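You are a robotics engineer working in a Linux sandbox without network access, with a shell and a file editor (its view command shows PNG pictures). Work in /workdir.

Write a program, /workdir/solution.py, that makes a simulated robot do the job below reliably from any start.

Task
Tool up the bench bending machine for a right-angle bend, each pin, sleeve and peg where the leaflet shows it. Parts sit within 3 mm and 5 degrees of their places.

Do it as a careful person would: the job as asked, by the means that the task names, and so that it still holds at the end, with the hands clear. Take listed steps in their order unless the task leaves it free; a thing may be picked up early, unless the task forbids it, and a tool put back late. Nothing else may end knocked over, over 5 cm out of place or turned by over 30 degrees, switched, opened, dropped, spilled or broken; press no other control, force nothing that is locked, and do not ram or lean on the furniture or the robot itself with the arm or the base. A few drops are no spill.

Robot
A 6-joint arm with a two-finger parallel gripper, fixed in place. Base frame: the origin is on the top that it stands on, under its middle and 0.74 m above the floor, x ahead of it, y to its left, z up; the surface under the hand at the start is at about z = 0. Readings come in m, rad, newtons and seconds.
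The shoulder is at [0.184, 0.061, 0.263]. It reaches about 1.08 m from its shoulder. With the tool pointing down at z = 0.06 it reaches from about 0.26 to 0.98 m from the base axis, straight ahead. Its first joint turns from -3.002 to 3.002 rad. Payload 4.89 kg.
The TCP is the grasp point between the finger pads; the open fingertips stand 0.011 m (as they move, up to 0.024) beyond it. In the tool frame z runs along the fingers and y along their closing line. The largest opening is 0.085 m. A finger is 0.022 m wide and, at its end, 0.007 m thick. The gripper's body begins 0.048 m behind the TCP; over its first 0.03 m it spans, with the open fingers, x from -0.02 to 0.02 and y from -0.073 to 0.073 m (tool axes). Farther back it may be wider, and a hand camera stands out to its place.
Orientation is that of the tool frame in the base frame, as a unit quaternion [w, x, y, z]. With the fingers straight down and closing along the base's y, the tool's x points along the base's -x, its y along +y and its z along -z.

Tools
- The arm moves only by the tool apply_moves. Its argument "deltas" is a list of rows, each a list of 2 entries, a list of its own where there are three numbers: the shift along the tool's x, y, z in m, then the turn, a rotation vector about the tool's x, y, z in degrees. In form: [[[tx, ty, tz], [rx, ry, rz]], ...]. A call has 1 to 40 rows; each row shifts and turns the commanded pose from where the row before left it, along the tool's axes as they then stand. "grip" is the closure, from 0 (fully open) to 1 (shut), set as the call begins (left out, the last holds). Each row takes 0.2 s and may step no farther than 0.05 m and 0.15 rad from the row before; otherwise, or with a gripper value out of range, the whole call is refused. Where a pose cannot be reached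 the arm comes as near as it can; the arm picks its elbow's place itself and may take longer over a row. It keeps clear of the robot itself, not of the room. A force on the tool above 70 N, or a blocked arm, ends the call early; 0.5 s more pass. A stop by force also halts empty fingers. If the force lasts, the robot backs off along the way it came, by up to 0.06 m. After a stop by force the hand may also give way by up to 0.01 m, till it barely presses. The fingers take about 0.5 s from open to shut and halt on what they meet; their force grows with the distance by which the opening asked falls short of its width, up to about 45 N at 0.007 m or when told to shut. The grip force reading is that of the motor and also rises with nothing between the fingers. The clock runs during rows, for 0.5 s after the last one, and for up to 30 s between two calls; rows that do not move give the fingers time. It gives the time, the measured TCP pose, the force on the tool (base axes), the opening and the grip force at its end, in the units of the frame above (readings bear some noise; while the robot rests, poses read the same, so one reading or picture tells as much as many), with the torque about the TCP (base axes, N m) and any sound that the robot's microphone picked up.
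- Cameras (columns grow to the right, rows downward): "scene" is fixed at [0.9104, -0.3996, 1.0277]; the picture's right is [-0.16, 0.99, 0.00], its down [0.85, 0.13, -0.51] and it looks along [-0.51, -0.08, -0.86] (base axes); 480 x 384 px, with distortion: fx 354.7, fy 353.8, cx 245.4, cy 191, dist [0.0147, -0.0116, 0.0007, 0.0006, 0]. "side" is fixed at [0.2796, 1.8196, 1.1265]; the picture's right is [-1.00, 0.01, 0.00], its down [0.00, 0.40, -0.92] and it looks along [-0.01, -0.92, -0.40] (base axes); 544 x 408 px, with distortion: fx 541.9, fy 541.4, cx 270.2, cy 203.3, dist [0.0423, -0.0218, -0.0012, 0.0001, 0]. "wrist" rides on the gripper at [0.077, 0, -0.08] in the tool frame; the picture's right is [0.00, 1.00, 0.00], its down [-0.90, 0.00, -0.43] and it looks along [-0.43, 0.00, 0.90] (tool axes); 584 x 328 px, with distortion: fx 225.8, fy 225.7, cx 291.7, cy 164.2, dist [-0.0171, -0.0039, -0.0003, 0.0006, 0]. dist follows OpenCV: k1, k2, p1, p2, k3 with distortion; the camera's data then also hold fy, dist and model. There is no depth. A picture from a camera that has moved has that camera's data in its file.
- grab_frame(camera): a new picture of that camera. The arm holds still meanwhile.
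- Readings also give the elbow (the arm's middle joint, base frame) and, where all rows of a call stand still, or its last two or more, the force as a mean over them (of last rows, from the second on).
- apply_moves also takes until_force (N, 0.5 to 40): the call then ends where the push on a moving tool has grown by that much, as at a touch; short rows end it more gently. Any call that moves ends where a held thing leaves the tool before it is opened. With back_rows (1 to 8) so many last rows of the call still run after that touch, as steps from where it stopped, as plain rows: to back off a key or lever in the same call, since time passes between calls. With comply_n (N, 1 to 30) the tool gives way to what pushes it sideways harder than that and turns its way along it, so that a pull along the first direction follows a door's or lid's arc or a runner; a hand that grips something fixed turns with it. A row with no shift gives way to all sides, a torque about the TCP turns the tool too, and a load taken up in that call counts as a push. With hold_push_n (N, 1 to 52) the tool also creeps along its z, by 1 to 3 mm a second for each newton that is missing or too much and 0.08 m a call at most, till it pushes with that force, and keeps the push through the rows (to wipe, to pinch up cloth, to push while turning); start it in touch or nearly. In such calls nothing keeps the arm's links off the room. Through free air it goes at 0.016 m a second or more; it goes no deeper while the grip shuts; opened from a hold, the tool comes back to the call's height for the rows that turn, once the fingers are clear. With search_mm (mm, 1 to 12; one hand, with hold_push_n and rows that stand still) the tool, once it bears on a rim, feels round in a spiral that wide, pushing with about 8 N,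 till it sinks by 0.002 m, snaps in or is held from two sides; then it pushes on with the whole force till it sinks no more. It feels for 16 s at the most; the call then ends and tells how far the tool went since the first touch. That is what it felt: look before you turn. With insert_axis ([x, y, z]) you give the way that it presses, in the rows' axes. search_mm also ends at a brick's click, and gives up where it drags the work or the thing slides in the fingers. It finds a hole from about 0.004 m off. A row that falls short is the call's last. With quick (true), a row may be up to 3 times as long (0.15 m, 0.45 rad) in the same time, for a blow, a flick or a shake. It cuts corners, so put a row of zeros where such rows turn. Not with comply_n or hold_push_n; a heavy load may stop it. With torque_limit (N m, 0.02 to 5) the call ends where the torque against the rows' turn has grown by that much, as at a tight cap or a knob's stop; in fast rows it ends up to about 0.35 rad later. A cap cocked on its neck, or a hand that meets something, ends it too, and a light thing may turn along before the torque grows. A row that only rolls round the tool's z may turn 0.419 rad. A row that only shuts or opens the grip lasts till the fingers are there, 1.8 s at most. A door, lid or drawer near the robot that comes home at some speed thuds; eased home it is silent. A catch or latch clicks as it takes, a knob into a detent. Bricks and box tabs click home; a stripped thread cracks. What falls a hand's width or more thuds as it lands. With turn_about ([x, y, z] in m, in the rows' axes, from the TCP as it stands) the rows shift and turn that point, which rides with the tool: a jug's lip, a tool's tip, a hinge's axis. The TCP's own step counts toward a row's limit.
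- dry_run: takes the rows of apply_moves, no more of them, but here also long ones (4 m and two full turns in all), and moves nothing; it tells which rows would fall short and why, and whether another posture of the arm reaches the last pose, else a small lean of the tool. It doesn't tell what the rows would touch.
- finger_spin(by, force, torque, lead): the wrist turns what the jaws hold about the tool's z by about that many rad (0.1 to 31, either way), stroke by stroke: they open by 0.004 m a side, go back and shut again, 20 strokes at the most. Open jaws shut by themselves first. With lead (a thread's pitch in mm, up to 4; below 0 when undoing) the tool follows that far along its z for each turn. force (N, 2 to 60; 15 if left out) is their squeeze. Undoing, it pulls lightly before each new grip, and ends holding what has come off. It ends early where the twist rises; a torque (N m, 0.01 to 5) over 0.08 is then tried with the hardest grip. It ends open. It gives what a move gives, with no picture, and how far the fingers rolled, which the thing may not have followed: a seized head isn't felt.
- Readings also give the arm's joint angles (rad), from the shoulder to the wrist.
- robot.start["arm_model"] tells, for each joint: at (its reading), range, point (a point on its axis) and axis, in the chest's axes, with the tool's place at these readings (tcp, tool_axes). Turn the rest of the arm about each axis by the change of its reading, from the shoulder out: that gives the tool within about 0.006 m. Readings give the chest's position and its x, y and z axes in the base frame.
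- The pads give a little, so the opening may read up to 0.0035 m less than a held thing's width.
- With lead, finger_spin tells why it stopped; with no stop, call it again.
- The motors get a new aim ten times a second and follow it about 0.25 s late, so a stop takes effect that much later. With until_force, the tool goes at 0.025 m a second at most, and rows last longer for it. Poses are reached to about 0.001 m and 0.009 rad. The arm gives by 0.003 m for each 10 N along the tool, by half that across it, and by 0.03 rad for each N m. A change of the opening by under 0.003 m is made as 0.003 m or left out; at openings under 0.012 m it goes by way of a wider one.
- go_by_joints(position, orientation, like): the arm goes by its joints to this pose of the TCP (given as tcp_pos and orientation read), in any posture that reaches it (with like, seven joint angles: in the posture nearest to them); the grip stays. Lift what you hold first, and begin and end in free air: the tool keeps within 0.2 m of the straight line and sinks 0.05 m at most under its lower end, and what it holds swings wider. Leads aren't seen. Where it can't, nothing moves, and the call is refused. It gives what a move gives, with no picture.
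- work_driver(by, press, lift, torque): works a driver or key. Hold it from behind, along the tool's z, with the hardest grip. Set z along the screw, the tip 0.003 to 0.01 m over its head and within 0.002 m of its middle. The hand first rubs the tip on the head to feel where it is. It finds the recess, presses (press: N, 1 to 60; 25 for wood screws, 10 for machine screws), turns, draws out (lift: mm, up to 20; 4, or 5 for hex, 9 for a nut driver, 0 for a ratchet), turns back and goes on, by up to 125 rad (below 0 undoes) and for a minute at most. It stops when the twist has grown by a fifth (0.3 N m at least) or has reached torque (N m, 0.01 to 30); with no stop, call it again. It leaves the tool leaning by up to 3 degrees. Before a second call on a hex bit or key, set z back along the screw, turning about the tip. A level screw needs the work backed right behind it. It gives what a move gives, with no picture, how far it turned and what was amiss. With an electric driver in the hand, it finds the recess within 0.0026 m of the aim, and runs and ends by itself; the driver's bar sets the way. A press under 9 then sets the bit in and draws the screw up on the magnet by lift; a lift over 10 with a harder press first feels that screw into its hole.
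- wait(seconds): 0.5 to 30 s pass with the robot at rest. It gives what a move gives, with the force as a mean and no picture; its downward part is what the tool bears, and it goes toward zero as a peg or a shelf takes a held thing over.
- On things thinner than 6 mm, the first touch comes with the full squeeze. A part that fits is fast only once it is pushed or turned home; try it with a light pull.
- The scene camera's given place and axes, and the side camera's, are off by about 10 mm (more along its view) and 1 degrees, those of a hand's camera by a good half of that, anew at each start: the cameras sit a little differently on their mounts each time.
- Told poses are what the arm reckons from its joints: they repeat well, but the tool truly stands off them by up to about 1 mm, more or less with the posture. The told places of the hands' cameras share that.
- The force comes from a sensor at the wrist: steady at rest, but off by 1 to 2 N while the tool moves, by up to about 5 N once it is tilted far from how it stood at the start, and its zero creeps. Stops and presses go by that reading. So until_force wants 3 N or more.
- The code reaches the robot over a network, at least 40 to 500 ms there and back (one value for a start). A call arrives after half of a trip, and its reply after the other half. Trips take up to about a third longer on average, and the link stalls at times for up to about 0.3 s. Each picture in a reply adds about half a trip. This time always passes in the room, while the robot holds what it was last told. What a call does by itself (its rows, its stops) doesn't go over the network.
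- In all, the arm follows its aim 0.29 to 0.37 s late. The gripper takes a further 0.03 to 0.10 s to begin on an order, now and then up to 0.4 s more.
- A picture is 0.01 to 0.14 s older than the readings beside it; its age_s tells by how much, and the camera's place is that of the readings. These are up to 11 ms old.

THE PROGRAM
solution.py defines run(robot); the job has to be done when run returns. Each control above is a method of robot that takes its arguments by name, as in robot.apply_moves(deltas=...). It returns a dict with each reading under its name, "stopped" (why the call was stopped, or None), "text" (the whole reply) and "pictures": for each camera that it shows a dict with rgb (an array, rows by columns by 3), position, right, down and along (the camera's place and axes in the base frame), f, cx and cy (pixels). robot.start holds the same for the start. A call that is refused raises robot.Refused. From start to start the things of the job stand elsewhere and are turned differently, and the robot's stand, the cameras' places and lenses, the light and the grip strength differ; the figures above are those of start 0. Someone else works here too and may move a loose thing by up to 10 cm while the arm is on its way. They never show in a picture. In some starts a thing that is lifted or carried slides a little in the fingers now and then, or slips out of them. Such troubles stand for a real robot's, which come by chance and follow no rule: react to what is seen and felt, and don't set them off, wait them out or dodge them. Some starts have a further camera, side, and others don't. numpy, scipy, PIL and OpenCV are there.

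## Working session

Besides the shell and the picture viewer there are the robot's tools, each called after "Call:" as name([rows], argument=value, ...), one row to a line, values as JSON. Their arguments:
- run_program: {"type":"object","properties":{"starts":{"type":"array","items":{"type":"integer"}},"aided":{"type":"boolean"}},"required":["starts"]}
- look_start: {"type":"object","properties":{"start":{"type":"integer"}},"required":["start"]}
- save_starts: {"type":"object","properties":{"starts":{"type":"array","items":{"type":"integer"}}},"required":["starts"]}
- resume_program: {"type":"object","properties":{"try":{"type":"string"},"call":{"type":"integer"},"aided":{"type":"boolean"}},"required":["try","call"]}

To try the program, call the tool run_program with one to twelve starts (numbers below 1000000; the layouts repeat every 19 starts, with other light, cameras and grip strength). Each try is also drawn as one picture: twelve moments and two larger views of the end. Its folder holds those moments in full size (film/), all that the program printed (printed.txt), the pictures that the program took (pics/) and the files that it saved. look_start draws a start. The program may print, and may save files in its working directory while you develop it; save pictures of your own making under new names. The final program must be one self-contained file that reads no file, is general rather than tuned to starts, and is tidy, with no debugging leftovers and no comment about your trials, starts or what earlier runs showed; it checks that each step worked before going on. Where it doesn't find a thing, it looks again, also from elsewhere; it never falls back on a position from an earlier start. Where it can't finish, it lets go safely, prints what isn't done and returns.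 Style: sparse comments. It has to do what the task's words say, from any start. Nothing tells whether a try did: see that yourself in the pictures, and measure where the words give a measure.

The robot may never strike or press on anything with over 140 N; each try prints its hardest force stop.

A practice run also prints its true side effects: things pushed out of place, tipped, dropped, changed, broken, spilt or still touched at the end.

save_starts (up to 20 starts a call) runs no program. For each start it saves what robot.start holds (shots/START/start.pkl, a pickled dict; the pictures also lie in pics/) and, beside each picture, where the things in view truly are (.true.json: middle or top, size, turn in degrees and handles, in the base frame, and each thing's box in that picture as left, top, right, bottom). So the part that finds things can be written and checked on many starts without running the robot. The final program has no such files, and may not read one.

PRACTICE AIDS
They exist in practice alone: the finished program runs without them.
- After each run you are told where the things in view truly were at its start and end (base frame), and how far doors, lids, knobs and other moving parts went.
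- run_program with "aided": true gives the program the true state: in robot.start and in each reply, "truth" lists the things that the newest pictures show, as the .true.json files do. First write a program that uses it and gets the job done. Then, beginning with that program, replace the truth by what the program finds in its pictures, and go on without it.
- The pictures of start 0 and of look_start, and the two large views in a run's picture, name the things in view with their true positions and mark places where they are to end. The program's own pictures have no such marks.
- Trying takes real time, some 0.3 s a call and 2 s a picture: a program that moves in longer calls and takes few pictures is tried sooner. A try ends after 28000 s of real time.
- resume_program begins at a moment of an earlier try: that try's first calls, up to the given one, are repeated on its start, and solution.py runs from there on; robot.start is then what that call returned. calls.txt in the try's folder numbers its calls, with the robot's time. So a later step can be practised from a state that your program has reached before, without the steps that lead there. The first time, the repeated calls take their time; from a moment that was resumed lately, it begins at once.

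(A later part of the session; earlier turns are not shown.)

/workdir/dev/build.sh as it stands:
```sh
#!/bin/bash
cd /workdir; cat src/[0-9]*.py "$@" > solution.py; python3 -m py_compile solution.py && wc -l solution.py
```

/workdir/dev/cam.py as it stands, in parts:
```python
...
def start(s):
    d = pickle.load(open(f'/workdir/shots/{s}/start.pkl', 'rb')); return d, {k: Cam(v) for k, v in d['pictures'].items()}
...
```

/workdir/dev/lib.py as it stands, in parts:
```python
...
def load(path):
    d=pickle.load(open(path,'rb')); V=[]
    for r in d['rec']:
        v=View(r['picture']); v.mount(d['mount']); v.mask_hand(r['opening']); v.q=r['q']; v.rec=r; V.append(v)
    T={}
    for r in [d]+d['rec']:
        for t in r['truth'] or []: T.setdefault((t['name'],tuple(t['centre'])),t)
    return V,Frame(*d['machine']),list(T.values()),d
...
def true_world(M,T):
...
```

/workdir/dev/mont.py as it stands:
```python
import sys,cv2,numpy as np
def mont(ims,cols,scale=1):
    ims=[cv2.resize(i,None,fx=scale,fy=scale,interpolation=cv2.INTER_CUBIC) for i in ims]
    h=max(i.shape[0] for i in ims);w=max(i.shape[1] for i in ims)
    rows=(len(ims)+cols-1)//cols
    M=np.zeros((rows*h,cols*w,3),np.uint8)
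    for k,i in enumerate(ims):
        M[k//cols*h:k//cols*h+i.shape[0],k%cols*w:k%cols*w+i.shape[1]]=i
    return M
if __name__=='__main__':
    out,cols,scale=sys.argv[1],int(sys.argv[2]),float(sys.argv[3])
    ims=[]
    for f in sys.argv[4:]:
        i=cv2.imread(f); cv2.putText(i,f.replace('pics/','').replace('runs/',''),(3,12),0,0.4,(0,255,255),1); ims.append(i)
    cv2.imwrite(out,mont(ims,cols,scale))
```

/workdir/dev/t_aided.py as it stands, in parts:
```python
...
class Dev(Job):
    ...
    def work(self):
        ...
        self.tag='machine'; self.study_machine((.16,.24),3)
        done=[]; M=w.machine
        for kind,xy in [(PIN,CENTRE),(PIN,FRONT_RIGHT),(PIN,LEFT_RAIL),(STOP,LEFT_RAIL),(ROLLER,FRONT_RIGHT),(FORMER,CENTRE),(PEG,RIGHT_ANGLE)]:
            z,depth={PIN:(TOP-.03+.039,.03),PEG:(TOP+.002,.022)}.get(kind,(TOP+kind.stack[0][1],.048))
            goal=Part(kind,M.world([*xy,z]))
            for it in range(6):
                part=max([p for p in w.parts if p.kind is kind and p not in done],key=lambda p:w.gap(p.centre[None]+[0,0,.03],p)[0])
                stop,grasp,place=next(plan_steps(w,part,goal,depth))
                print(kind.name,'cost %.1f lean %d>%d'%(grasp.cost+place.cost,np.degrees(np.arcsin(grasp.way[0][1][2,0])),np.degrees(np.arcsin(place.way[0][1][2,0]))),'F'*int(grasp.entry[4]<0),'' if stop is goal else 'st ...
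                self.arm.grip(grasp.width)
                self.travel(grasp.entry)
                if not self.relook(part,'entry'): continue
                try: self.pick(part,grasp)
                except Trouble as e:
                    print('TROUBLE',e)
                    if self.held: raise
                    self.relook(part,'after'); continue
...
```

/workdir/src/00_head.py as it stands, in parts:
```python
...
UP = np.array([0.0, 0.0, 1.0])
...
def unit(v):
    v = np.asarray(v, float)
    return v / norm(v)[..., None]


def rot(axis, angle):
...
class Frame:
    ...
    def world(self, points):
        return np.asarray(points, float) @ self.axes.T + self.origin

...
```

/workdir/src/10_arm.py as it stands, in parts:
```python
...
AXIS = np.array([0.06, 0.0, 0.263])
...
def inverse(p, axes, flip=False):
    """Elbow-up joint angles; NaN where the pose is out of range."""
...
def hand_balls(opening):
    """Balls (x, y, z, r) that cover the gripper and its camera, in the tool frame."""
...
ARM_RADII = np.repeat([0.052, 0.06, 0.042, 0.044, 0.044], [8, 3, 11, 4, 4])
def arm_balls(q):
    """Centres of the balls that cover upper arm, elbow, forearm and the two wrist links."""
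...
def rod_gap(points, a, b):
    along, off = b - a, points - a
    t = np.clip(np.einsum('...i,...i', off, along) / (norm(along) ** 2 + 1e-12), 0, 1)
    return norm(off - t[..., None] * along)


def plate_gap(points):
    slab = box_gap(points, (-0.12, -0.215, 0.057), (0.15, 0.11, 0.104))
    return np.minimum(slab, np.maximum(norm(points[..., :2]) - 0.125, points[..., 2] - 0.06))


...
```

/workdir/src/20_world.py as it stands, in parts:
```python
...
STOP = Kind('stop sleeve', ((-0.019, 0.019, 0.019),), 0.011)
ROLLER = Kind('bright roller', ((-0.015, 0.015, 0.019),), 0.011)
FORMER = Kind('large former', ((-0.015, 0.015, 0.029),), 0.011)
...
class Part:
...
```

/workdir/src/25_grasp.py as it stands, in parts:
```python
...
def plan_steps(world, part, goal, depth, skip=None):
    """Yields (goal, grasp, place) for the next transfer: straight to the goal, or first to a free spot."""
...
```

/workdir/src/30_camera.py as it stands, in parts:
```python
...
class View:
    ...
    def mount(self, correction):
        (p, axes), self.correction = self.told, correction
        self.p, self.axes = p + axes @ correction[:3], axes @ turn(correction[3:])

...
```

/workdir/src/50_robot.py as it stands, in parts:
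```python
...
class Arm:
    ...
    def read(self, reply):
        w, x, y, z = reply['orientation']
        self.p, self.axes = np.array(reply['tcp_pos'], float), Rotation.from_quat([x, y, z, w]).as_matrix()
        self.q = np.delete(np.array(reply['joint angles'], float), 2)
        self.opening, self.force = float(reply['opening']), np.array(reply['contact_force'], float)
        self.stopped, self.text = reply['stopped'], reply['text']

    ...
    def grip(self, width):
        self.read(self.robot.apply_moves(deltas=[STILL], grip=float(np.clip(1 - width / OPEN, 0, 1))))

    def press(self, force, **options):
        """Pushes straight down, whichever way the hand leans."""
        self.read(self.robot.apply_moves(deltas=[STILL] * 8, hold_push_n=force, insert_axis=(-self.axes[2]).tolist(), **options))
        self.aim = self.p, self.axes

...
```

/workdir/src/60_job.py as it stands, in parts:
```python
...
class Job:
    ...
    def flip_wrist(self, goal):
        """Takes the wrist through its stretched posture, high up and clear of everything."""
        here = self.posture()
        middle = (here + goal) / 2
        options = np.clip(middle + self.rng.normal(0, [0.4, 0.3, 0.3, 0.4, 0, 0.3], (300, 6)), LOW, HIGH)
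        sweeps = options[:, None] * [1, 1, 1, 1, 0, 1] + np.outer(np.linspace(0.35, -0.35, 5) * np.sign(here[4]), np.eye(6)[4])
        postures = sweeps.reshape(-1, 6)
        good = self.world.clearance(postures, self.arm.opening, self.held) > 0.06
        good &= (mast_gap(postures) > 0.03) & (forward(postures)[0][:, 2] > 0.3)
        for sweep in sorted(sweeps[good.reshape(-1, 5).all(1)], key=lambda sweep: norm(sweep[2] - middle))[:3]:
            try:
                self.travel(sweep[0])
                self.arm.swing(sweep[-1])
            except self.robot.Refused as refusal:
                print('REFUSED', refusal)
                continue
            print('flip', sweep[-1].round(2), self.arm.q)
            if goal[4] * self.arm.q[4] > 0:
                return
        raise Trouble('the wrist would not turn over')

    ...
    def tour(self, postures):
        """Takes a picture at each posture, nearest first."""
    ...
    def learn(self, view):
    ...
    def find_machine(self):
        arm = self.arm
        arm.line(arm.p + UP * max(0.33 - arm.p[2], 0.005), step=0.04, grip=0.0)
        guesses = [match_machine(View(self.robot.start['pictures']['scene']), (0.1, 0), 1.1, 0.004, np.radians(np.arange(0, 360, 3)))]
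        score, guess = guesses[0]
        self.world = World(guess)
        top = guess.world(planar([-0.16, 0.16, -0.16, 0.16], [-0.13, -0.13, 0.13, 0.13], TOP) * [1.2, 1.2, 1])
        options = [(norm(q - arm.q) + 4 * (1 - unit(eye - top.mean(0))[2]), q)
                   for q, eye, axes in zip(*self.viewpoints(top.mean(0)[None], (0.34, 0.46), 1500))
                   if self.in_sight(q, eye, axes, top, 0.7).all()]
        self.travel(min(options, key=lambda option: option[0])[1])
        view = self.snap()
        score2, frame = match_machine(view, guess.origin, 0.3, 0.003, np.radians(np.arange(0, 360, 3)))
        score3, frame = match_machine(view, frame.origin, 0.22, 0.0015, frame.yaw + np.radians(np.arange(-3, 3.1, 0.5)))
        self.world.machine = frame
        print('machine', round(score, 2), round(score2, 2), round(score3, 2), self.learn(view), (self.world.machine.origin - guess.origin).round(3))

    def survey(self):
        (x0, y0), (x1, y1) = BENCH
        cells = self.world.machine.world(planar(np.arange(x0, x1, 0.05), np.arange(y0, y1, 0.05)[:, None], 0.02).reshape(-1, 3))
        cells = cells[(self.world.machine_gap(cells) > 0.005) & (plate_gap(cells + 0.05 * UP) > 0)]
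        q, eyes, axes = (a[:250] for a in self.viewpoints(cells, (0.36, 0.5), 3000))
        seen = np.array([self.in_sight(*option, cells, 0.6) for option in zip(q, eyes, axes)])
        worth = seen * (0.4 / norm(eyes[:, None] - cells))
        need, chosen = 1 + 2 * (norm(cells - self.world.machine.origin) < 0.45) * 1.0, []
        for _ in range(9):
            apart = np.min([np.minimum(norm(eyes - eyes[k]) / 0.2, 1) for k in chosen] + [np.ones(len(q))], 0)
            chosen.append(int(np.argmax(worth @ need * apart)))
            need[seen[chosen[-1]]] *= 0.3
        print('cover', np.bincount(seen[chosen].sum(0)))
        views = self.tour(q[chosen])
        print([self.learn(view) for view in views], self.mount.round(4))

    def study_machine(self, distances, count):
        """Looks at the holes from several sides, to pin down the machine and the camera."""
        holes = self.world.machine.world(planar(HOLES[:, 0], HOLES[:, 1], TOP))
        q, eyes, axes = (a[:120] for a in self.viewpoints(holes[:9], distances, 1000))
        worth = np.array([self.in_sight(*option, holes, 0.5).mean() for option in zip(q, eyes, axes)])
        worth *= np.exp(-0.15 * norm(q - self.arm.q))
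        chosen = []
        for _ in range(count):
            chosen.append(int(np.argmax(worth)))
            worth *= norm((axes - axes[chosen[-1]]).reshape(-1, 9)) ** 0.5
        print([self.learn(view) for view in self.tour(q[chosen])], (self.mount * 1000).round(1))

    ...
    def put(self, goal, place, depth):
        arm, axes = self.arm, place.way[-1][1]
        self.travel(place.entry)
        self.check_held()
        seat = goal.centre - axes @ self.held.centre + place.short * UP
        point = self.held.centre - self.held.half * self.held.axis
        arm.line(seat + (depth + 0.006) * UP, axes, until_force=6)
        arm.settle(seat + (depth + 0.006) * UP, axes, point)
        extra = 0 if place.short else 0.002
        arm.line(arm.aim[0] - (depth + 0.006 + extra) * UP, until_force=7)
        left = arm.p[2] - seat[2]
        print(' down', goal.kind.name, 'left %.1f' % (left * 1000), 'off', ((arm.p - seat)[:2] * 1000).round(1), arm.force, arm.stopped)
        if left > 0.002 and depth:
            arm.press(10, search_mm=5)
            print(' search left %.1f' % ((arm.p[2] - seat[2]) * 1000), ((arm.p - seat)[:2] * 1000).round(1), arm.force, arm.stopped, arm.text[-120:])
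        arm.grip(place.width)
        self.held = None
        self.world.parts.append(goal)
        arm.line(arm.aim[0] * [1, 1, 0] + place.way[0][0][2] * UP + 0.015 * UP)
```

Call:
run_program(starts=[2,6], aided=true)

```text
start 2: the program ran to its end; ended at 319 s after 167 calls; force stops 0; side effects: none; picture: runs/014_start2/film.png
truly, at the start (base frame, m): hardened pin middle [0.737, -0.611, 0.039], turned 162.0 degrees; large former middle [-0.031, -0.365, 0.015], turned 155.0 degrees; hardened pin middle [0.576, -0.491, 0.039], turned 1.0 degrees; bright roller middle [0.406, -0.279, 0.015], turned -57.0 degrees; hardened pin middle [0.533, -0.712, 0.043], turned 147.0 degrees; stop sleeve middle [0.109, -0.424, 0.019], turned -55.0 degrees; angle peg middle [0.49, -0.684, 0.03], turned 147.0 degrees
truly, at the end (base frame, m): hardened pin middle [0.309, -0.513, 0.081], turned 127.0 degrees; large former middle [0.309, -0.513, 0.087], turned -147.0 degrees; hardened pin middle [0.457, -0.533, 0.081], turned -11.0 degrees; bright roller middle [0.288, -0.435, 0.087], turned -71.0 degrees; hardened pin middle [0.288, -0.435, 0.081], turned 135.0 degrees; stop sleeve middle [0.457, -0.533, 0.091], turned -10.0 degrees; angle peg middle [0.252, -0.612, 0.074], turned 135.0 degrees; pin holder middle [0.527, -0.675, 0.014], turned 147.0 degrees; leaflet middle [-0.168, -0.526, 0.133], turned 158.0 degrees
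machine 0.83 0.87 0.76 22 [0.024 0.007 0.   ]
[22, 22] [ 0.6 -2.2  7.2 -2.3 -0.7  1.5]
cover [ 1 10 49 97 85 33  3  1]
[7, 0, 3, 17, 0, 18, 4, 2, 5] [ 0.001 -0.002  0.007 -0.003 -0.    -0.002]
[18, 18, 18] [ 0.2 -2.6  7.7 -3.4  0.9 -1.5]
pin cost 0.4 lean -7>-7  
 down pin left 0.3 off [0.1 0.1] [0.3 0.7 3.8] None
pin cost 0.2 lean 0>0  
 down pin left -0.1 off [-0.6  0.2] [0.1 1.1 4.7] None
pin cost 0.1 lean 0>0  
 down pin left 2.6 off [-0.8 -0.1] [-0.2  0.2  1.1] stopped in row 2: the force on the tool changed by as much as was asked; the commanded pose now lies on the row's line, as far along as the tool got
 search left 2.8 [ 1.3 -1. ] [ 0.9 -2.1  1.1] stopped in row 8: it sank and bears again, or is held from two sides; the commanded pose is now the measured one , 1.0]]
stopped in row 8: it sank and bears again, or is held from two sides; the commanded pose is now the measured one
stop sleeve cost 0.2 lean 0>0  
 down stop sleeve left -0.0 off [-0.6 -0.3] [-0.8  1.1  3.8] None
bright roller cost 0.1 lean 0>0  
 down bright roller left 0.4 off [-0.1 -0.5] [ 0.5  0.  -1. ] stopped in row 3: the force on the tool changed by as much as was asked; the commanded pose now lies on the row's line, as far along as the tool got
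large former cost 0.8 lean 29>29  
 down large former left -0.3 off [-0.8 -0.1] [ 1.2 -0.9 -0.6] None
angle peg cost 0.1 lean 0>0  
 down angle peg left 17.6 off [ 0.1 -0.6] [-0.7  0.2 -1. ] stopped in row 2: the force on the tool changed by as much as was asked; the commanded pose now lies on the row's line, as far along as the tool got
 search left 0.0 [-0.3 -0.3] [-0.2 -1.   1.7] stopped in row 8: it sank and bears again, or is held from two sides; the commanded pose is now the measured one , 1.0]]
stopped in row 8: it sank and bears again, or is held from two sides; the commanded pose is now the measured one
cpu 10

start 6: the program ran to its end; ended at 366 s after 167 calls; force stops 0; side effects: none; picture: runs/014_start6/film.png
truly, at the start (base frame, m): hardened pin middle [0.496, -0.531, 0.039], turned -68.0 degrees; large former middle [-0.072, -0.34, 0.015], turned 10.0 degrees; hardened pin middle [0.422, -0.424, 0.039], turned 159.0 degrees; bright roller middle [0.229, -0.346, 0.015], turned -112.0 degrees; hardened pin middle [0.403, -0.776, 0.039], turned -126.0 degrees; stop sleeve middle [-0.146, -0.264, 0.019], turned 145.0 degrees; angle peg middle [0.238, -0.748, 0.03], turned 140.0 degrees
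truly, at the end (base frame, m): hardened pin middle [0.1, -0.507, 0.081], turned -110.0 degrees; large former middle [0.1, -0.507, 0.087], turned 55.0 degrees; hardened pin middle [0.106, -0.425, 0.081], turned 116.0 degrees; bright roller middle [0.106, -0.426, 0.087], turned -129.0 degrees; hardened pin middle [0.236, -0.572, 0.081], turned -135.0 degrees; stop sleeve middle [0.235, -0.572, 0.091], turned -138.0 degrees; angle peg middle [0.014, -0.583, 0.08], turned 90.0 degrees; pin holder middle [0.276, -0.743, 0.014], turned 140.0 degrees; leaflet middle [-0.278, -0.423, 0.133], turned 120.0 degrees
machine 0.69 0.87 0.83 22 [-0.031  0.039  0.   ]
[21, 21] [-0.9 -0.7 -0.3  6.2  1.  -0.5]
cover [20 34 19 74 85 36  7]
[5, 16, 0, 15, 5, 18, 3, 4, 0] [-0.001 -0.001 -0.001  0.006  0.002 -0.001]
[20, 21, 19] [-1.1 -0.9 -0.3  5.9  1.9 -1.2]
pin cost 0.1 lean 0>0  
 down pin left 0.2 off [-0.4  0. ] [ 0.4 -0.1 -1.5] stopped in row 2: the force on the tool changed by as much as was asked; the commanded pose now lies on the row's line, as far along as the tool got
pin cost 0.1 lean 0>0  
 down pin left -0.1 off [-0.1  0.8] [ 0.4 -0.2 -1.3] stopped in row 2: the force on the tool changed by as much as was asked; the commanded pose now lies on the row's line, as far along as the tool got
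pin cost 0.2 lean 0>0  
 down pin left 0.3 off [0.2 0.2] [ 0.2 -0.1 -1.3] stopped in row 2: the force on the tool changed by as much as was asked; the commanded pose now lies on the row's line, as far along as the tool got
stop sleeve cost 2.2 lean 45>45 F 
flip [-1.59  0.31  1.77  0.58 -0.35  0.89] [-1.592  0.312  1.77   0.574 -0.351  0.888]
 down stop sleeve left 0.1 off [-0.5  0.2] [-0.4 -3.5 -0.1] None
bright roller cost 0.1 lean 0>0  
flip [-1.45  0.34  1.86  0.93  0.35  1.35] [-1.452  0.339  1.861  0.927  0.347  1.351]
 down bright roller left -0.1 off [-0.  0.] [-0.1 -0.5 -1.4] stopped in row 3: the force on the tool changed by as much as was asked; the commanded pose now lies on the row's line, as far along as the tool got
large former cost 2.3 lean 29>29 F 
flip [-1.73  0.12  2.08  0.67 -0.35  1.69] [-1.726  0.117  2.079  0.681 -0.351  1.693]
 down large former left 0.4 off [-0.3 -0.1] [ 0.3 -2.5 -6.7] stopped in row 3: the force on the tool changed by as much as was asked; the commanded pose now lies on the row's line, as far along as the tool got
angle peg cost 0.2 lean 0>0  
flip [-1.49  0.54  1.37  0.47  0.35  1.16] [-1.487  0.536  1.37   0.473  0.349  1.154]
 down angle peg left 11.9 off [-0.1 -0.2] [-0.6 -1.7 -7.5] stopped in row 2: the force on the tool changed by as much as was asked; the commanded pose now lies on the row's line, as far along as the tool got
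 search left 5.4 [-0.4 -0.4] [ 0.3  0.  -0.5] stopped in row 8: it sank and bears again, or is held from two sides; the commanded pose is now the measured one , 1.0]]
stopped in row 8: it sank and bears again, or is held from two sides; the commanded pose is now the measured one
 MOVED placed angle peg [-0.001 -0.     0.006] 0
cpu 16
```

View /workdir/runs/014_start6/film.png

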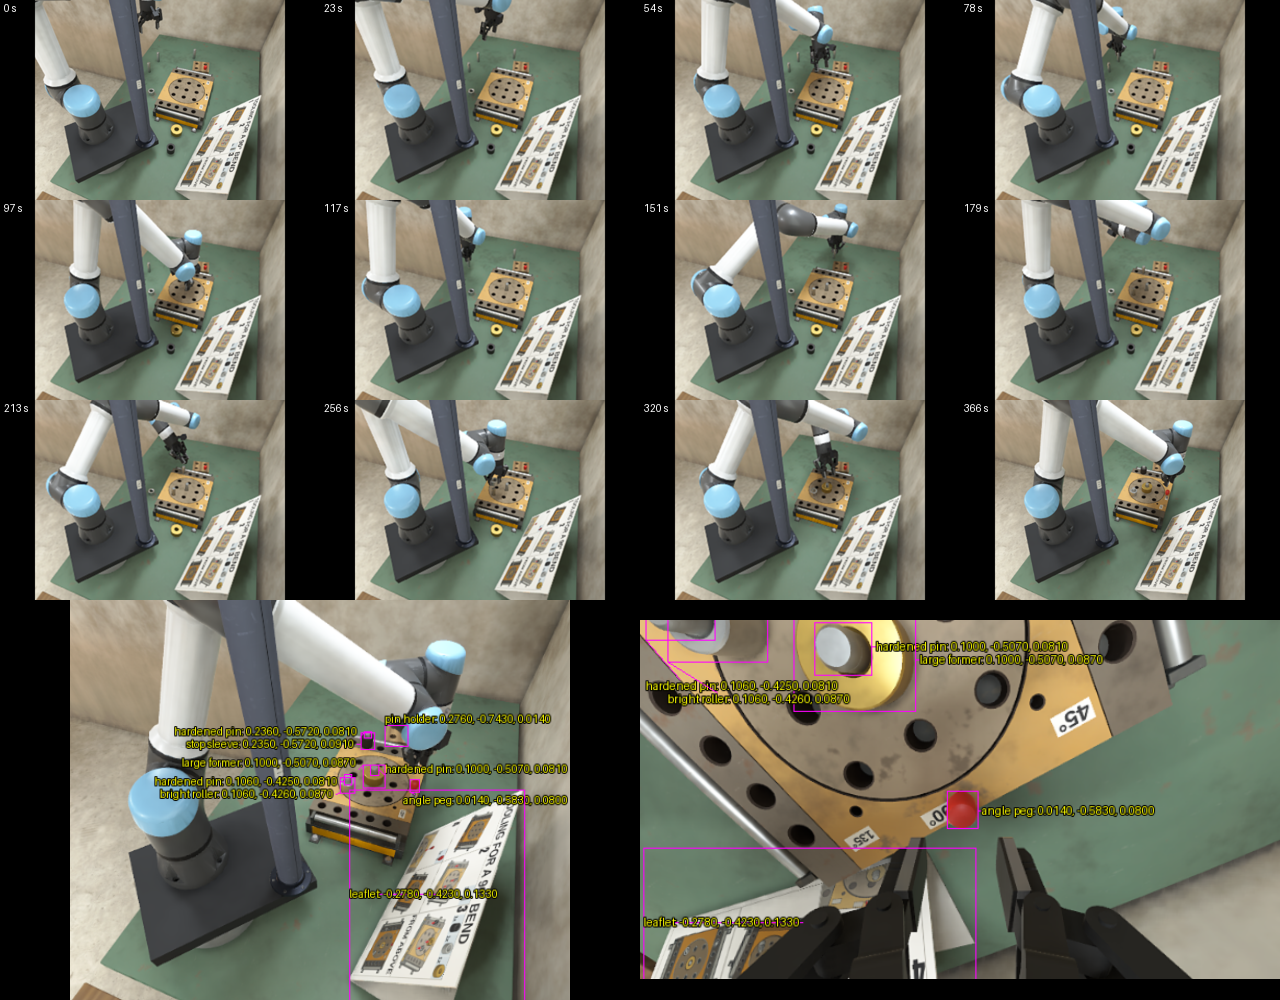

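```bash
cd /workdir && python3 - <<'E'
s=open('src/60_job.py').read()
s=s.replace('''        arm.grip(place.width)
''','''            if arm.p[2] - seat[2] > 0.001:
                arm.press(30)
                print(' press left %.1f' % ((arm.p[2] - seat[2]) * 1000), arm.force, arm.stopped)
        arm.grip(place.width)
''').replace("arm.force, arm.stopped, arm.text[-120:])","arm.force, (arm.stopped or '')[17:40])").replace(".round(1), arm.force, arm.stopped)\n        if left",".round(1), bool(arm.stopped))\n        if left")
s=s.replace("""        print(' down', goal""","""        if abs(left) > 0.001: print(' down', goal""")
s=s.replace("""            print('flip', sweep[-1].round(2), self.arm.q)\n""","")
s=s.replace("        print('cover', np.bincount(seen[chosen].sum(0)))\n","").replace("print([self.learn(view) for view in views], self.mount.round(4))","[self.learn(view) for view in views]").replace("print([self.learn(view) for view in self.tour(q[chosen])], (self.mount * 1000).round(1))","[self.learn(view) for view in self.tour(q[chosen])]")
s=s.replace("print('machine', round(score, 2), round(score2, 2), round(score3, 2), self.learn(view), (self.world.machine.origin - guess.origin).round(3))","self.learn(view)")
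open('src/60_job.py','w').write(s)
s=open('dev/t_aided.py').read()
s=s.replace("                print(kind.name,'cost","                if grasp.cost+place.cost>1.5 or stop is not goal: print(kind.name,'cost")
open('dev/t_aided.py','w').write(s)
E
dev/build.sh dev/t_aided.py
```

```text
1119 solution.py
```

Call:
run_program(starts=[4,10,12,5,16,11,18,14], aided=true)

```text
start 4: the program ran to its end; ended at 339 s after 176 calls; force stops 0; side effects: none; picture: runs/015_start4/film.png
truly, at the start (base frame, m): hardened pin middle [0.522, -0.615, 0.039], turned 104.0 degrees; large former middle [0.009, -0.285, 0.015], turned -67.0 degrees; hardened pin middle [0.406, -0.697, 0.043], turned 131.0 degrees; bright roller middle [0.197, -0.271, 0.015], turned -96.0 degrees; hardened pin middle [0.503, -0.682, 0.039], turned -118.0 degrees; stop sleeve middle [0.001, -0.394, 0.019], turned -143.0 degrees; angle peg middle [0.306, -0.685, 0.024], turned -180.0 degrees
truly, at the end (base frame, m): hardened pin middle [0.191, -0.509, 0.081], turned 77.0 degrees; large former middle [0.191, -0.51, 0.087], turned -20.0 degrees; hardened pin middle [0.33, -0.566, 0.081], turned 131.0 degrees; bright roller middle [0.192, -0.427, 0.087], turned -95.0 degrees; hardened pin middle [0.191, -0.427, 0.081], turned -140.0 degrees; stop sleeve middle [0.33, -0.567, 0.091], turned -39.0 degrees; angle peg middle [0.519, -0.52, 0.026], turned 132.0 degrees; pin holder middle [0.402, -0.735, 0.014], turned 131.0 degrees
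stop sleeve cost 2.3 lean 14>14 F 
large former cost 1.7 lean 22>22 F 
angle peg cost 3.3 lean 45>-45  stage
 down angle peg left 1.1 off [-0.2  0.5] False
angle peg cost 1.7 lean 52>-37  
TRAVEL [-1.14   1.145  0.517  1.002  1.435  0.119] stopped in row 4: the held thing left the tool; the commanded pose is now the measured one  [-0.0001, 0.0001, 0.2629]
chest axes: [[1.0, -0.0001, 0.0], [0.0001, 1.0, 0.0], [0.0, 0.0, 1.0]]
heard: thud
stopped in row 4: the held thing left the tool; the commanded pose is now the measured one
TROUBLE stopped on the way: stopped in row 4: the held thing left the tool; the commanded pose is now the measured one
cpu 18

start 10: the program ran to its end; ended at 174 s after 77 calls; force stops 0; side effects: none; picture: runs/015_start10/film.png
truly, at the start (base frame, m): hardened pin middle [0.664, 0.126, 0.039], turned 35.0 degrees; large former middle [0.49, 0.107, 0.015], turned -164.0 degrees; hardened pin middle [0.668, 0.05, 0.01], turned 5.0 degrees; bright roller middle [0.243, -0.199, 0.015], turned 118.0 degrees; hardened pin middle [0.738, -0.191, 0.039], turned 49.0 degrees; stop sleeve middle [0.11, -0.23, 0.019], turned -59.0 degrees; angle peg middle [0.708, -0.093, 0.024], turned 82.0 degrees; pin holder middle [0.773, -0.034, 0.014], turned -172.0 degrees
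truly, at the end (base frame, m): hardened pin middle [0.412, -0.079, 0.081], turned -3.0 degrees; large former middle [0.49, 0.107, 0.015], turned -164.0 degrees; hardened pin middle [0.673, 0.05, 0.01], turned 1.0 degrees; bright roller middle [0.243, -0.199, 0.015], turned 118.0 degrees; hardened pin middle [0.477, -0.129, 0.081], turned 44.0 degrees; stop sleeve middle [0.11, -0.23, 0.019], turned -59.0 degrees; angle peg middle [0.708, -0.093, 0.024], turned 82.0 degrees; pin holder middle [0.773, -0.034, 0.014], turned -172.0 degrees
pin cost 1.7 lean 59>-30  
TRAVEL [ 0.155  0.719  1.73   2.26   2.512 -1.344] stopped in row 8: the held thing left the tool; the commanded pose is now the measured one on: [-0.0002, 0.0, 0.2629]
chest axes: [[1.0, 0.0001, 0.0], [-0.0001, 1.0, 0.0], [0.0, 0.0, 1.0]]
heard: thud
stopped in row 8: the held thing left the tool; the commanded pose is now the measured one
TROUBLE stopped on the way: stopped in row 8: the held thing left the tool; the commanded pose is now the measured one
cpu 8

start 12: the program ran to its end; ended at 354 s after 236 calls; force stops 0; side effects: none; picture: runs/015_start12/film.png
truly, at the start (base frame, m): hardened pin middle [0.146, 0.76, 0.039], turned 148.0 degrees; large former middle [0.275, 0.134, 0.015], turned -14.0 degrees; hardened pin middle [0.171, 0.601, 0.039], turned 74.0 degrees; bright roller middle [0.279, -0.008, 0.015], turned -109.0 degrees; hardened pin middle [0.312, 0.719, 0.039], turned 17.0 degrees; stop sleeve middle [0.22, 0.068, 0.019], turned -178.0 degrees; angle peg middle [0.418, 0.628, 0.011], turned -171.0 degrees
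truly, at the end (base frame, m): hardened pin middle [0.314, 0.367, 0.081], turned 109.0 degrees; large former middle [0.275, 0.134, 0.015], turned -14.0 degrees; hardened pin middle [0.283, 0.513, 0.081], turned 63.0 degrees; bright roller middle [0.279, -0.008, 0.015], turned -109.0 degrees; hardened pin middle [0.247, 0.32, 0.081], turned -1.0 degrees; stop sleeve middle [0.22, 0.068, 0.019], turned -178.0 degrees; angle peg middle [0.427, 0.345, 0.078], turned -13.0 degrees; leaflet middle [0.497, -0.039, 0.133], turned -103.0 degrees; pin holder middle [0.424, 0.706, 0.014], turned -83.0 degrees
  held slide [0.5 0.8 1.4] tilt 0 expected 0 open 0.0201
 down pin left 1.5 off [ 0.1 -0.1] True
BLOCKED None [-0.001 -0.     0.036]
TROUBLE something is in the way of the fingers
BLOCKED None [-0.     0.     0.035]
TROUBLE something is in the way of the fingers
BLOCKED None [-0.     0.     0.036]
TROUBLE something is in the way of the fingers
BLOCKED None [-0.     0.     0.036]
TROUBLE something is in the way of the fingers
BLOCKED None [-0.     0.     0.037]
TROUBLE something is in the way of the fingers
BLOCKED None [0.    0.    0.035]
TROUBLE something is in the way of the fingers
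BLOCKED None [ 0.    -0.     0.041]
TROUBLE something is in the way of the fingers
BLOCKED None [0.    0.    0.043]
TROUBLE something is in the way of the fingers
BLOCKED None [-0.     0.     0.042]
TROUBLE something is in the way of the fingers
BLOCKED None [-0.    -0.     0.042]
TROUBLE something is in the way of the fingers
BLOCKED None [-0.   -0.    0.04]
TROUBLE something is in the way of the fingers
BLOCKED None [ 0.    -0.     0.042]
TROUBLE something is in the way of the fingers
BLOCKED None [-0.001  0.     0.037]
TROUBLE something is in the way of the fingers
BLOCKED None [ 0.    -0.     0.037]
TROUBLE something is in the way of the fingers
BLOCKED None [0.    0.    0.039]
TROUBLE something is in the way of the fingers
BLOCKED None [-0.001  0.     0.042]
TROUBLE something is in the way of the fingers
BLOCKED None [0.    0.    0.036]
TROUBLE something is in the way of the fingers
BLOCKED None [-0.    -0.     0.034]
TROUBLE something is in the way of the fingers
angle peg cost 0.5 lean 0>0  stage
  held slide [-4.2  1.1  0.5] tilt 90 expected 90 open 0.0216
angle peg cost 1.7 lean -37>52  
  held slide [1.3 1.1 0.3] tilt 0 expected 0 open 0.0216
 down angle peg left 12.1 off [-0.3  0.1] True
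 search left 1.0 [ 1.3 -3.4] [-0.7  0.4 -1.3]  it sank and bears agai
 MOVED placed angle peg [ 0.001 -0.     0.004] 4
cpu 20

start 5: the program ran to its end; ended at 316 s after 167 calls; force stops 0; side effects: none; picture: runs/015_start5/film.png
truly, at the start (base frame, m): hardened pin middle [0.478, -0.712, 0.039], turned 42.0 degrees; large former middle [-0.132, -0.297, 0.015], turned -39.0 degrees; hardened pin middle [0.464, -0.596, 0.039], turned -103.0 degrees; bright roller middle [0.106, -0.234, 0.015], turned -132.0 degrees; hardened pin middle [0.471, -0.643, 0.039], turned 142.0 degrees; stop sleeve middle [-0.08, -0.371, 0.019], turned 89.0 degrees; angle peg middle [0.393, -0.53, 0.024], turned -25.0 degrees
truly, at the end (base frame, m): hardened pin middle [0.148, -0.527, 0.081], turned 23.0 degrees; large former middle [0.148, -0.527, 0.087], turned 47.0 degrees; hardened pin middle [0.159, -0.446, 0.081], turned -134.0 degrees; bright roller middle [0.159, -0.446, 0.087], turned -115.0 degrees; hardened pin middle [0.276, -0.604, 0.081], turned 123.0 degrees; stop sleeve middle [0.276, -0.604, 0.091], turned -175.0 degrees; angle peg middle [0.056, -0.596, 0.074], turned -62.0 degrees; leaflet middle [-0.258, -0.432, 0.133], turned 132.0 degrees; pin holder middle [0.373, -0.74, 0.014], turned 127.0 degrees
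  held slide [-1.5  0.5  0.2] tilt 0 expected 0 open 0.0196
stop sleeve cost 1.7 lean 22>22 F 
large former cost 2.3 lean 37>37 F 
 down angle peg left 10.2 off [ 0.  -0.8] True
 search left -0.0 [ 0.1 -1.6] [-0.2  0.6  0.2]  it sank and bears agai
cpu 16

start 16: the program ran to its end; ended at 173 s after 91 calls; force stops 0; side effects: none; picture: runs/015_start16/film.png
truly, at the start (base frame, m): hardened pin middle [0.547, -0.606, 0.043], turned -179.0 degrees; large former middle [0.288, -0.125, 0.015], turned 35.0 degrees; hardened pin middle [0.429, -0.352, 0.039], turned -137.0 degrees; bright roller middle [0.041, -0.247, 0.015], turned 159.0 degrees; hardened pin middle [0.587, -0.674, 0.039], turned 113.0 degrees; stop sleeve middle [-0.027, -0.29, 0.019], turned 150.0 degrees; angle peg middle [0.421, -0.587, 0.024], turned 5.0 degrees; leaflet middle [-0.249, -0.416, 0.133], turned 155.0 degrees
truly, at the end (base frame, m): hardened pin middle [0.232, -0.423, 0.081], turned 153.0 degrees; large former middle [0.288, -0.125, 0.015], turned 35.0 degrees; hardened pin middle [0.38, -0.449, 0.081], turned -149.0 degrees; bright roller middle [0.041, -0.247, 0.015], turned 159.0 degrees; hardened pin middle [0.215, -0.343, 0.081], turned 88.0 degrees; stop sleeve middle [-0.047, -0.253, 0.019], turned -150.0 degrees; angle peg middle [0.421, -0.587, 0.024], turned 5.0 degrees; leaflet middle [-0.249, -0.416, 0.133], turned 155.0 degrees
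TROUBLE lifting failed: stopped in row 4: the held thing left the tool; the commanded pose is now the measured one
TROUBLE lifting failed: stopped in row 4: the held thing left the tool; the commanded pose is now the measured one
cpu 9

start 11: the program ran to its end; ended at 294 s after 162 calls; force stops 0; side effects: none; picture: runs/015_start11/film.png
truly, at the start (base frame, m): hardened pin middle [0.506, -0.512, 0.039], turned -132.0 degrees; large former middle [0.067, -0.323, 0.015], turned -18.0 degrees; hardened pin middle [0.457, -0.629, 0.043], turned 154.0 degrees; bright roller middle [0.408, -0.307, 0.015], turned 158.0 degrees; hardened pin middle [0.574, -0.623, 0.039], turned -45.0 degrees; stop sleeve middle [-0.062, -0.344, 0.019], turned 139.0 degrees; angle peg middle [0.404, -0.7, 0.03], turned 49.0 degrees; pin holder middle [0.468, -0.665, 0.014], turned 154.0 degrees
truly, at the end (base frame, m): hardened pin middle [0.386, -0.55, 0.081], turned -143.0 degrees; large former middle [0.243, -0.505, 0.087], turned 8.0 degrees; hardened pin middle [0.236, -0.424, 0.081], turned 141.0 degrees; bright roller middle [0.236, -0.424, 0.087], turned 131.0 degrees; hardened pin middle [0.243, -0.505, 0.081], turned -69.0 degrees; stop sleeve middle [0.386, -0.55, 0.091], turned -147.0 degrees; angle peg middle [0.17, -0.594, 0.074], turned 31.0 degrees; pin holder middle [0.468, -0.665, 0.014], turned 154.0 degrees; leaflet middle [-0.244, -0.451, 0.133], turned 135.0 degrees
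  held slide [ 0.  -0.2  2.2] tilt 1 expected 0 open 0.0201
  held slide [-1.1  0.3  3. ] tilt 1 expected 0 open 0.0577
 down large former left 1.2 off [0.  0.2] True
  lifted slide [-0.4 -0.6 -0.5] tilt 3 expected 0 open 0.022
  held slide [ 0.3  0.2 -0.3] tilt 3 expected 0 open 0.022
 down angle peg left 12.6 off [-0.  -0.4] True
 search left 4.9 [-1.2 -0.1] [0.2 1.1 0.6]  it sank and bears agai
 press left -5.3 [ 3.4  5.4 23.9] None
cpu 12

start 18: the program ran to its end; ended at 343 s after 178 calls; force stops 0; side effects: none; picture: runs/015_start18/film.png
truly, at the start (base frame, m): hardened pin middle [0.58, -0.593, 0.039], turned -81.0 degrees; large former middle [0.161, -0.271, 0.015], turned 158.0 degrees; hardened pin middle [0.398, -0.475, 0.039], turned 52.0 degrees; bright roller middle [-0.067, -0.289, 0.015], turned -55.0 degrees; hardened pin middle [0.501, -0.497, 0.039], turned -24.0 degrees; stop sleeve middle [0.024, -0.353, 0.019], turned 93.0 degrees; angle peg middle [0.367, -0.766, 0.011], turned -94.0 degrees
truly, at the end (base frame, m): hardened pin middle [0.188, -0.539, 0.081], turned -111.0 degrees; large former middle [0.187, -0.539, 0.087], turned 163.0 degrees; hardened pin middle [0.328, -0.593, 0.081], turned 48.0 degrees; bright roller middle [0.186, -0.457, 0.087], turned -16.0 degrees; hardened pin middle [0.186, -0.457, 0.081], turned -52.0 degrees; stop sleeve middle [0.328, -0.592, 0.091], turned 153.0 degrees; angle peg middle [0.109, -0.622, 0.074], turned -20.0 degrees; pin holder middle [0.449, -0.764, 0.014], turned 166.0 degrees; leaflet middle [-0.252, -0.421, 0.133], turned 122.0 degrees
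angle peg cost 0.4 lean 0>0  stage
angle peg cost 1.5 lean 59>-30  
 down angle peg left 17.3 off [0.2 0.5] True
 search left 7.5 [1.  0.6] [0.6 0.6 1.2]  it sank and bears agai
 press left -0.3 [-1.7  7.2 28.7] None
cpu 14

start 14: the program ran to its end; ended at 232 s after 129 calls; force stops 0; side effects: none; picture: runs/015_start14/film.png
truly, at the start (base frame, m): hardened pin middle [0.56, -0.483, 0.039], turned 139.0 degrees; large former middle [0.299, -0.221, 0.015], turned 138.0 degrees; hardened pin middle [0.511, -0.431, 0.039], turned -144.0 degrees; bright roller middle [-0.161, -0.327, 0.015], turned -143.0 degrees; hardened pin middle [0.458, -0.712, 0.043], turned 165.0 degrees; stop sleeve middle [-0.034, -0.36, 0.019], turned -165.0 degrees; angle peg middle [0.324, -0.65, 0.024], turned 165.0 degrees; leaflet middle [-0.253, -0.454, 0.133], turned 145.0 degrees
truly, at the end (base frame, m): hardened pin middle [0.183, -0.465, 0.081], turned 101.0 degrees; large former middle [0.298, -0.221, 0.015], turned 140.0 degrees; hardened pin middle [0.17, -0.385, 0.081], turned 174.0 degrees; bright roller middle [0.169, -0.385, 0.087], turned -87.0 degrees; hardened pin middle [0.328, -0.5, 0.081], turned 163.0 degrees; stop sleeve middle [0.328, -0.5, 0.091], turned -105.0 degrees; angle peg middle [0.324, -0.65, 0.024], turned 165.0 degrees
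  held slide [0.3 0.5 2.7] tilt 0 expected 0 open 0.0197
bright roller cost 1.9 lean 52>52  
TROUBLE lifting failed: stopped in row 4: the held thing left the tool; the commanded pose is now the measured one
TROUBLE lifting failed: stopped in row 4: the held thing left the tool; the commanded pose is now the measured one
cpu 14
```

```bash
cd /workdir && python3 - <<'E'
exec(open('/workdir/dev/lib.py').read())
V,M,T,d=load('tmp/sv12.pkl'); w=true_world(M,T)
for kind,dz in ((STOP,.036),(ROLLER,.042),(FORMER,.037)):
    p=[p for p in w.parts if p.kind is kind][0]
    _,g,pl=next(plan_steps(w,p,Part(kind,M.world([0,0,.09])),.048))
    P,R=g.way[-1]; u=unit(g.way[0][0]-g.way[1][0])
    for z in (dz,0):
        q=inverse(P+u*z/u[2],R,g.entry[4]<0); A=arm_balls(q); B=hand_balls(g.width); H=B[:,:3]@R.T+P+u*z/u[2]
        pts=np.vstack([A[11:],H]); r=np.r_[ARM_RADII[11:],B[:,3]]; v=rot(Z,q[0])[:,1]
        o={}
        for n,G in dict(col=rod_gap(pts,AXIS-.16*UP,AXIS+.02*UP),sh=rod_gap(pts,AXIS+.038*v,AXIS+.158*v),up=rod_gap(pts,A[0],A[7]),plate=plate_gap(pts)).items():
            G=G-r; G[:4]=1; o[n]=(round(G.min(),3),int(G.argmin()))
        print(kind.name,q,o)
E
python3 - <<'E'
import pickle
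d=pickle.load(open('/workdir/shots/0/start.pkl','rb')); print(d['arm_model'].keys()); print({k:v for k,v in d['arm_model'].items() if k not in('at','range','point','axis')})
E
```

```text
stop sleeve [-0.1701 -0.035   2.7729  2.3781  1.7317 -0.4026] {'col': (np.float64(0.103), 11), 'sh': (np.float64(0.102), 15), 'up': (np.float64(0.088), 15), 'plate': (np.float64(0.047), 27)}
stop sleeve [-0.1701  0.2007  2.8017  2.6426  1.7317 -0.4026] {'col': (np.float64(0.096), 11), 'sh': (np.float64(0.09), 15), 'up': (np.float64(0.077), 15), 'plate': (np.float64(0.035), 73)}
bright roller [-0.7192 -0.0512  2.7738  2.4614  1.5537  0.0639] {'col': (np.float64(0.102), 11), 'sh': (np.float64(0.101), 15), 'up': (np.float64(0.087), 15), 'plate': (np.float64(0.085), 57)}
bright roller [-0.7192  0.2271  2.8071  2.7729  1.5537  0.0639] {'col': (np.float64(0.094), 11), 'sh': (np.float64(0.087), 15), 'up': (np.float64(0.075), 15), 'plate': (np.float64(0.072), 73)}
large former [0.14   0.106  2.7898 2.8606 1.6969 1.8439] {'col': (np.float64(0.099), 11), 'sh': (np.float64(0.093), 15), 'up': (np.float64(0.081), 15), 'plate': (np.float64(0.061), 56)}
large former [0.14   0.3634 2.8055 3.1337 1.6969 1.8439] {'col': (np.float64(0.097), 11), 'sh': (np.float64(0.086), 15), 'up': (np.float64(0.076), 15), 'plate': (np.float64(0.061), 56)}
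dict_keys(['at', 'range', 'point', 'axis', 'slides', 'tcp', 'tool_axes'])
{'slides': [False, False, False, False, False, False, False], 'tcp': [0.4228, -0.4295, 0.0877], 'tool_axes': [[-1.0, -0.0005, 0.0002], [-0.0005, 1.0, 0.0012], [-0.0002, 0.0012, -1.0]]}
```

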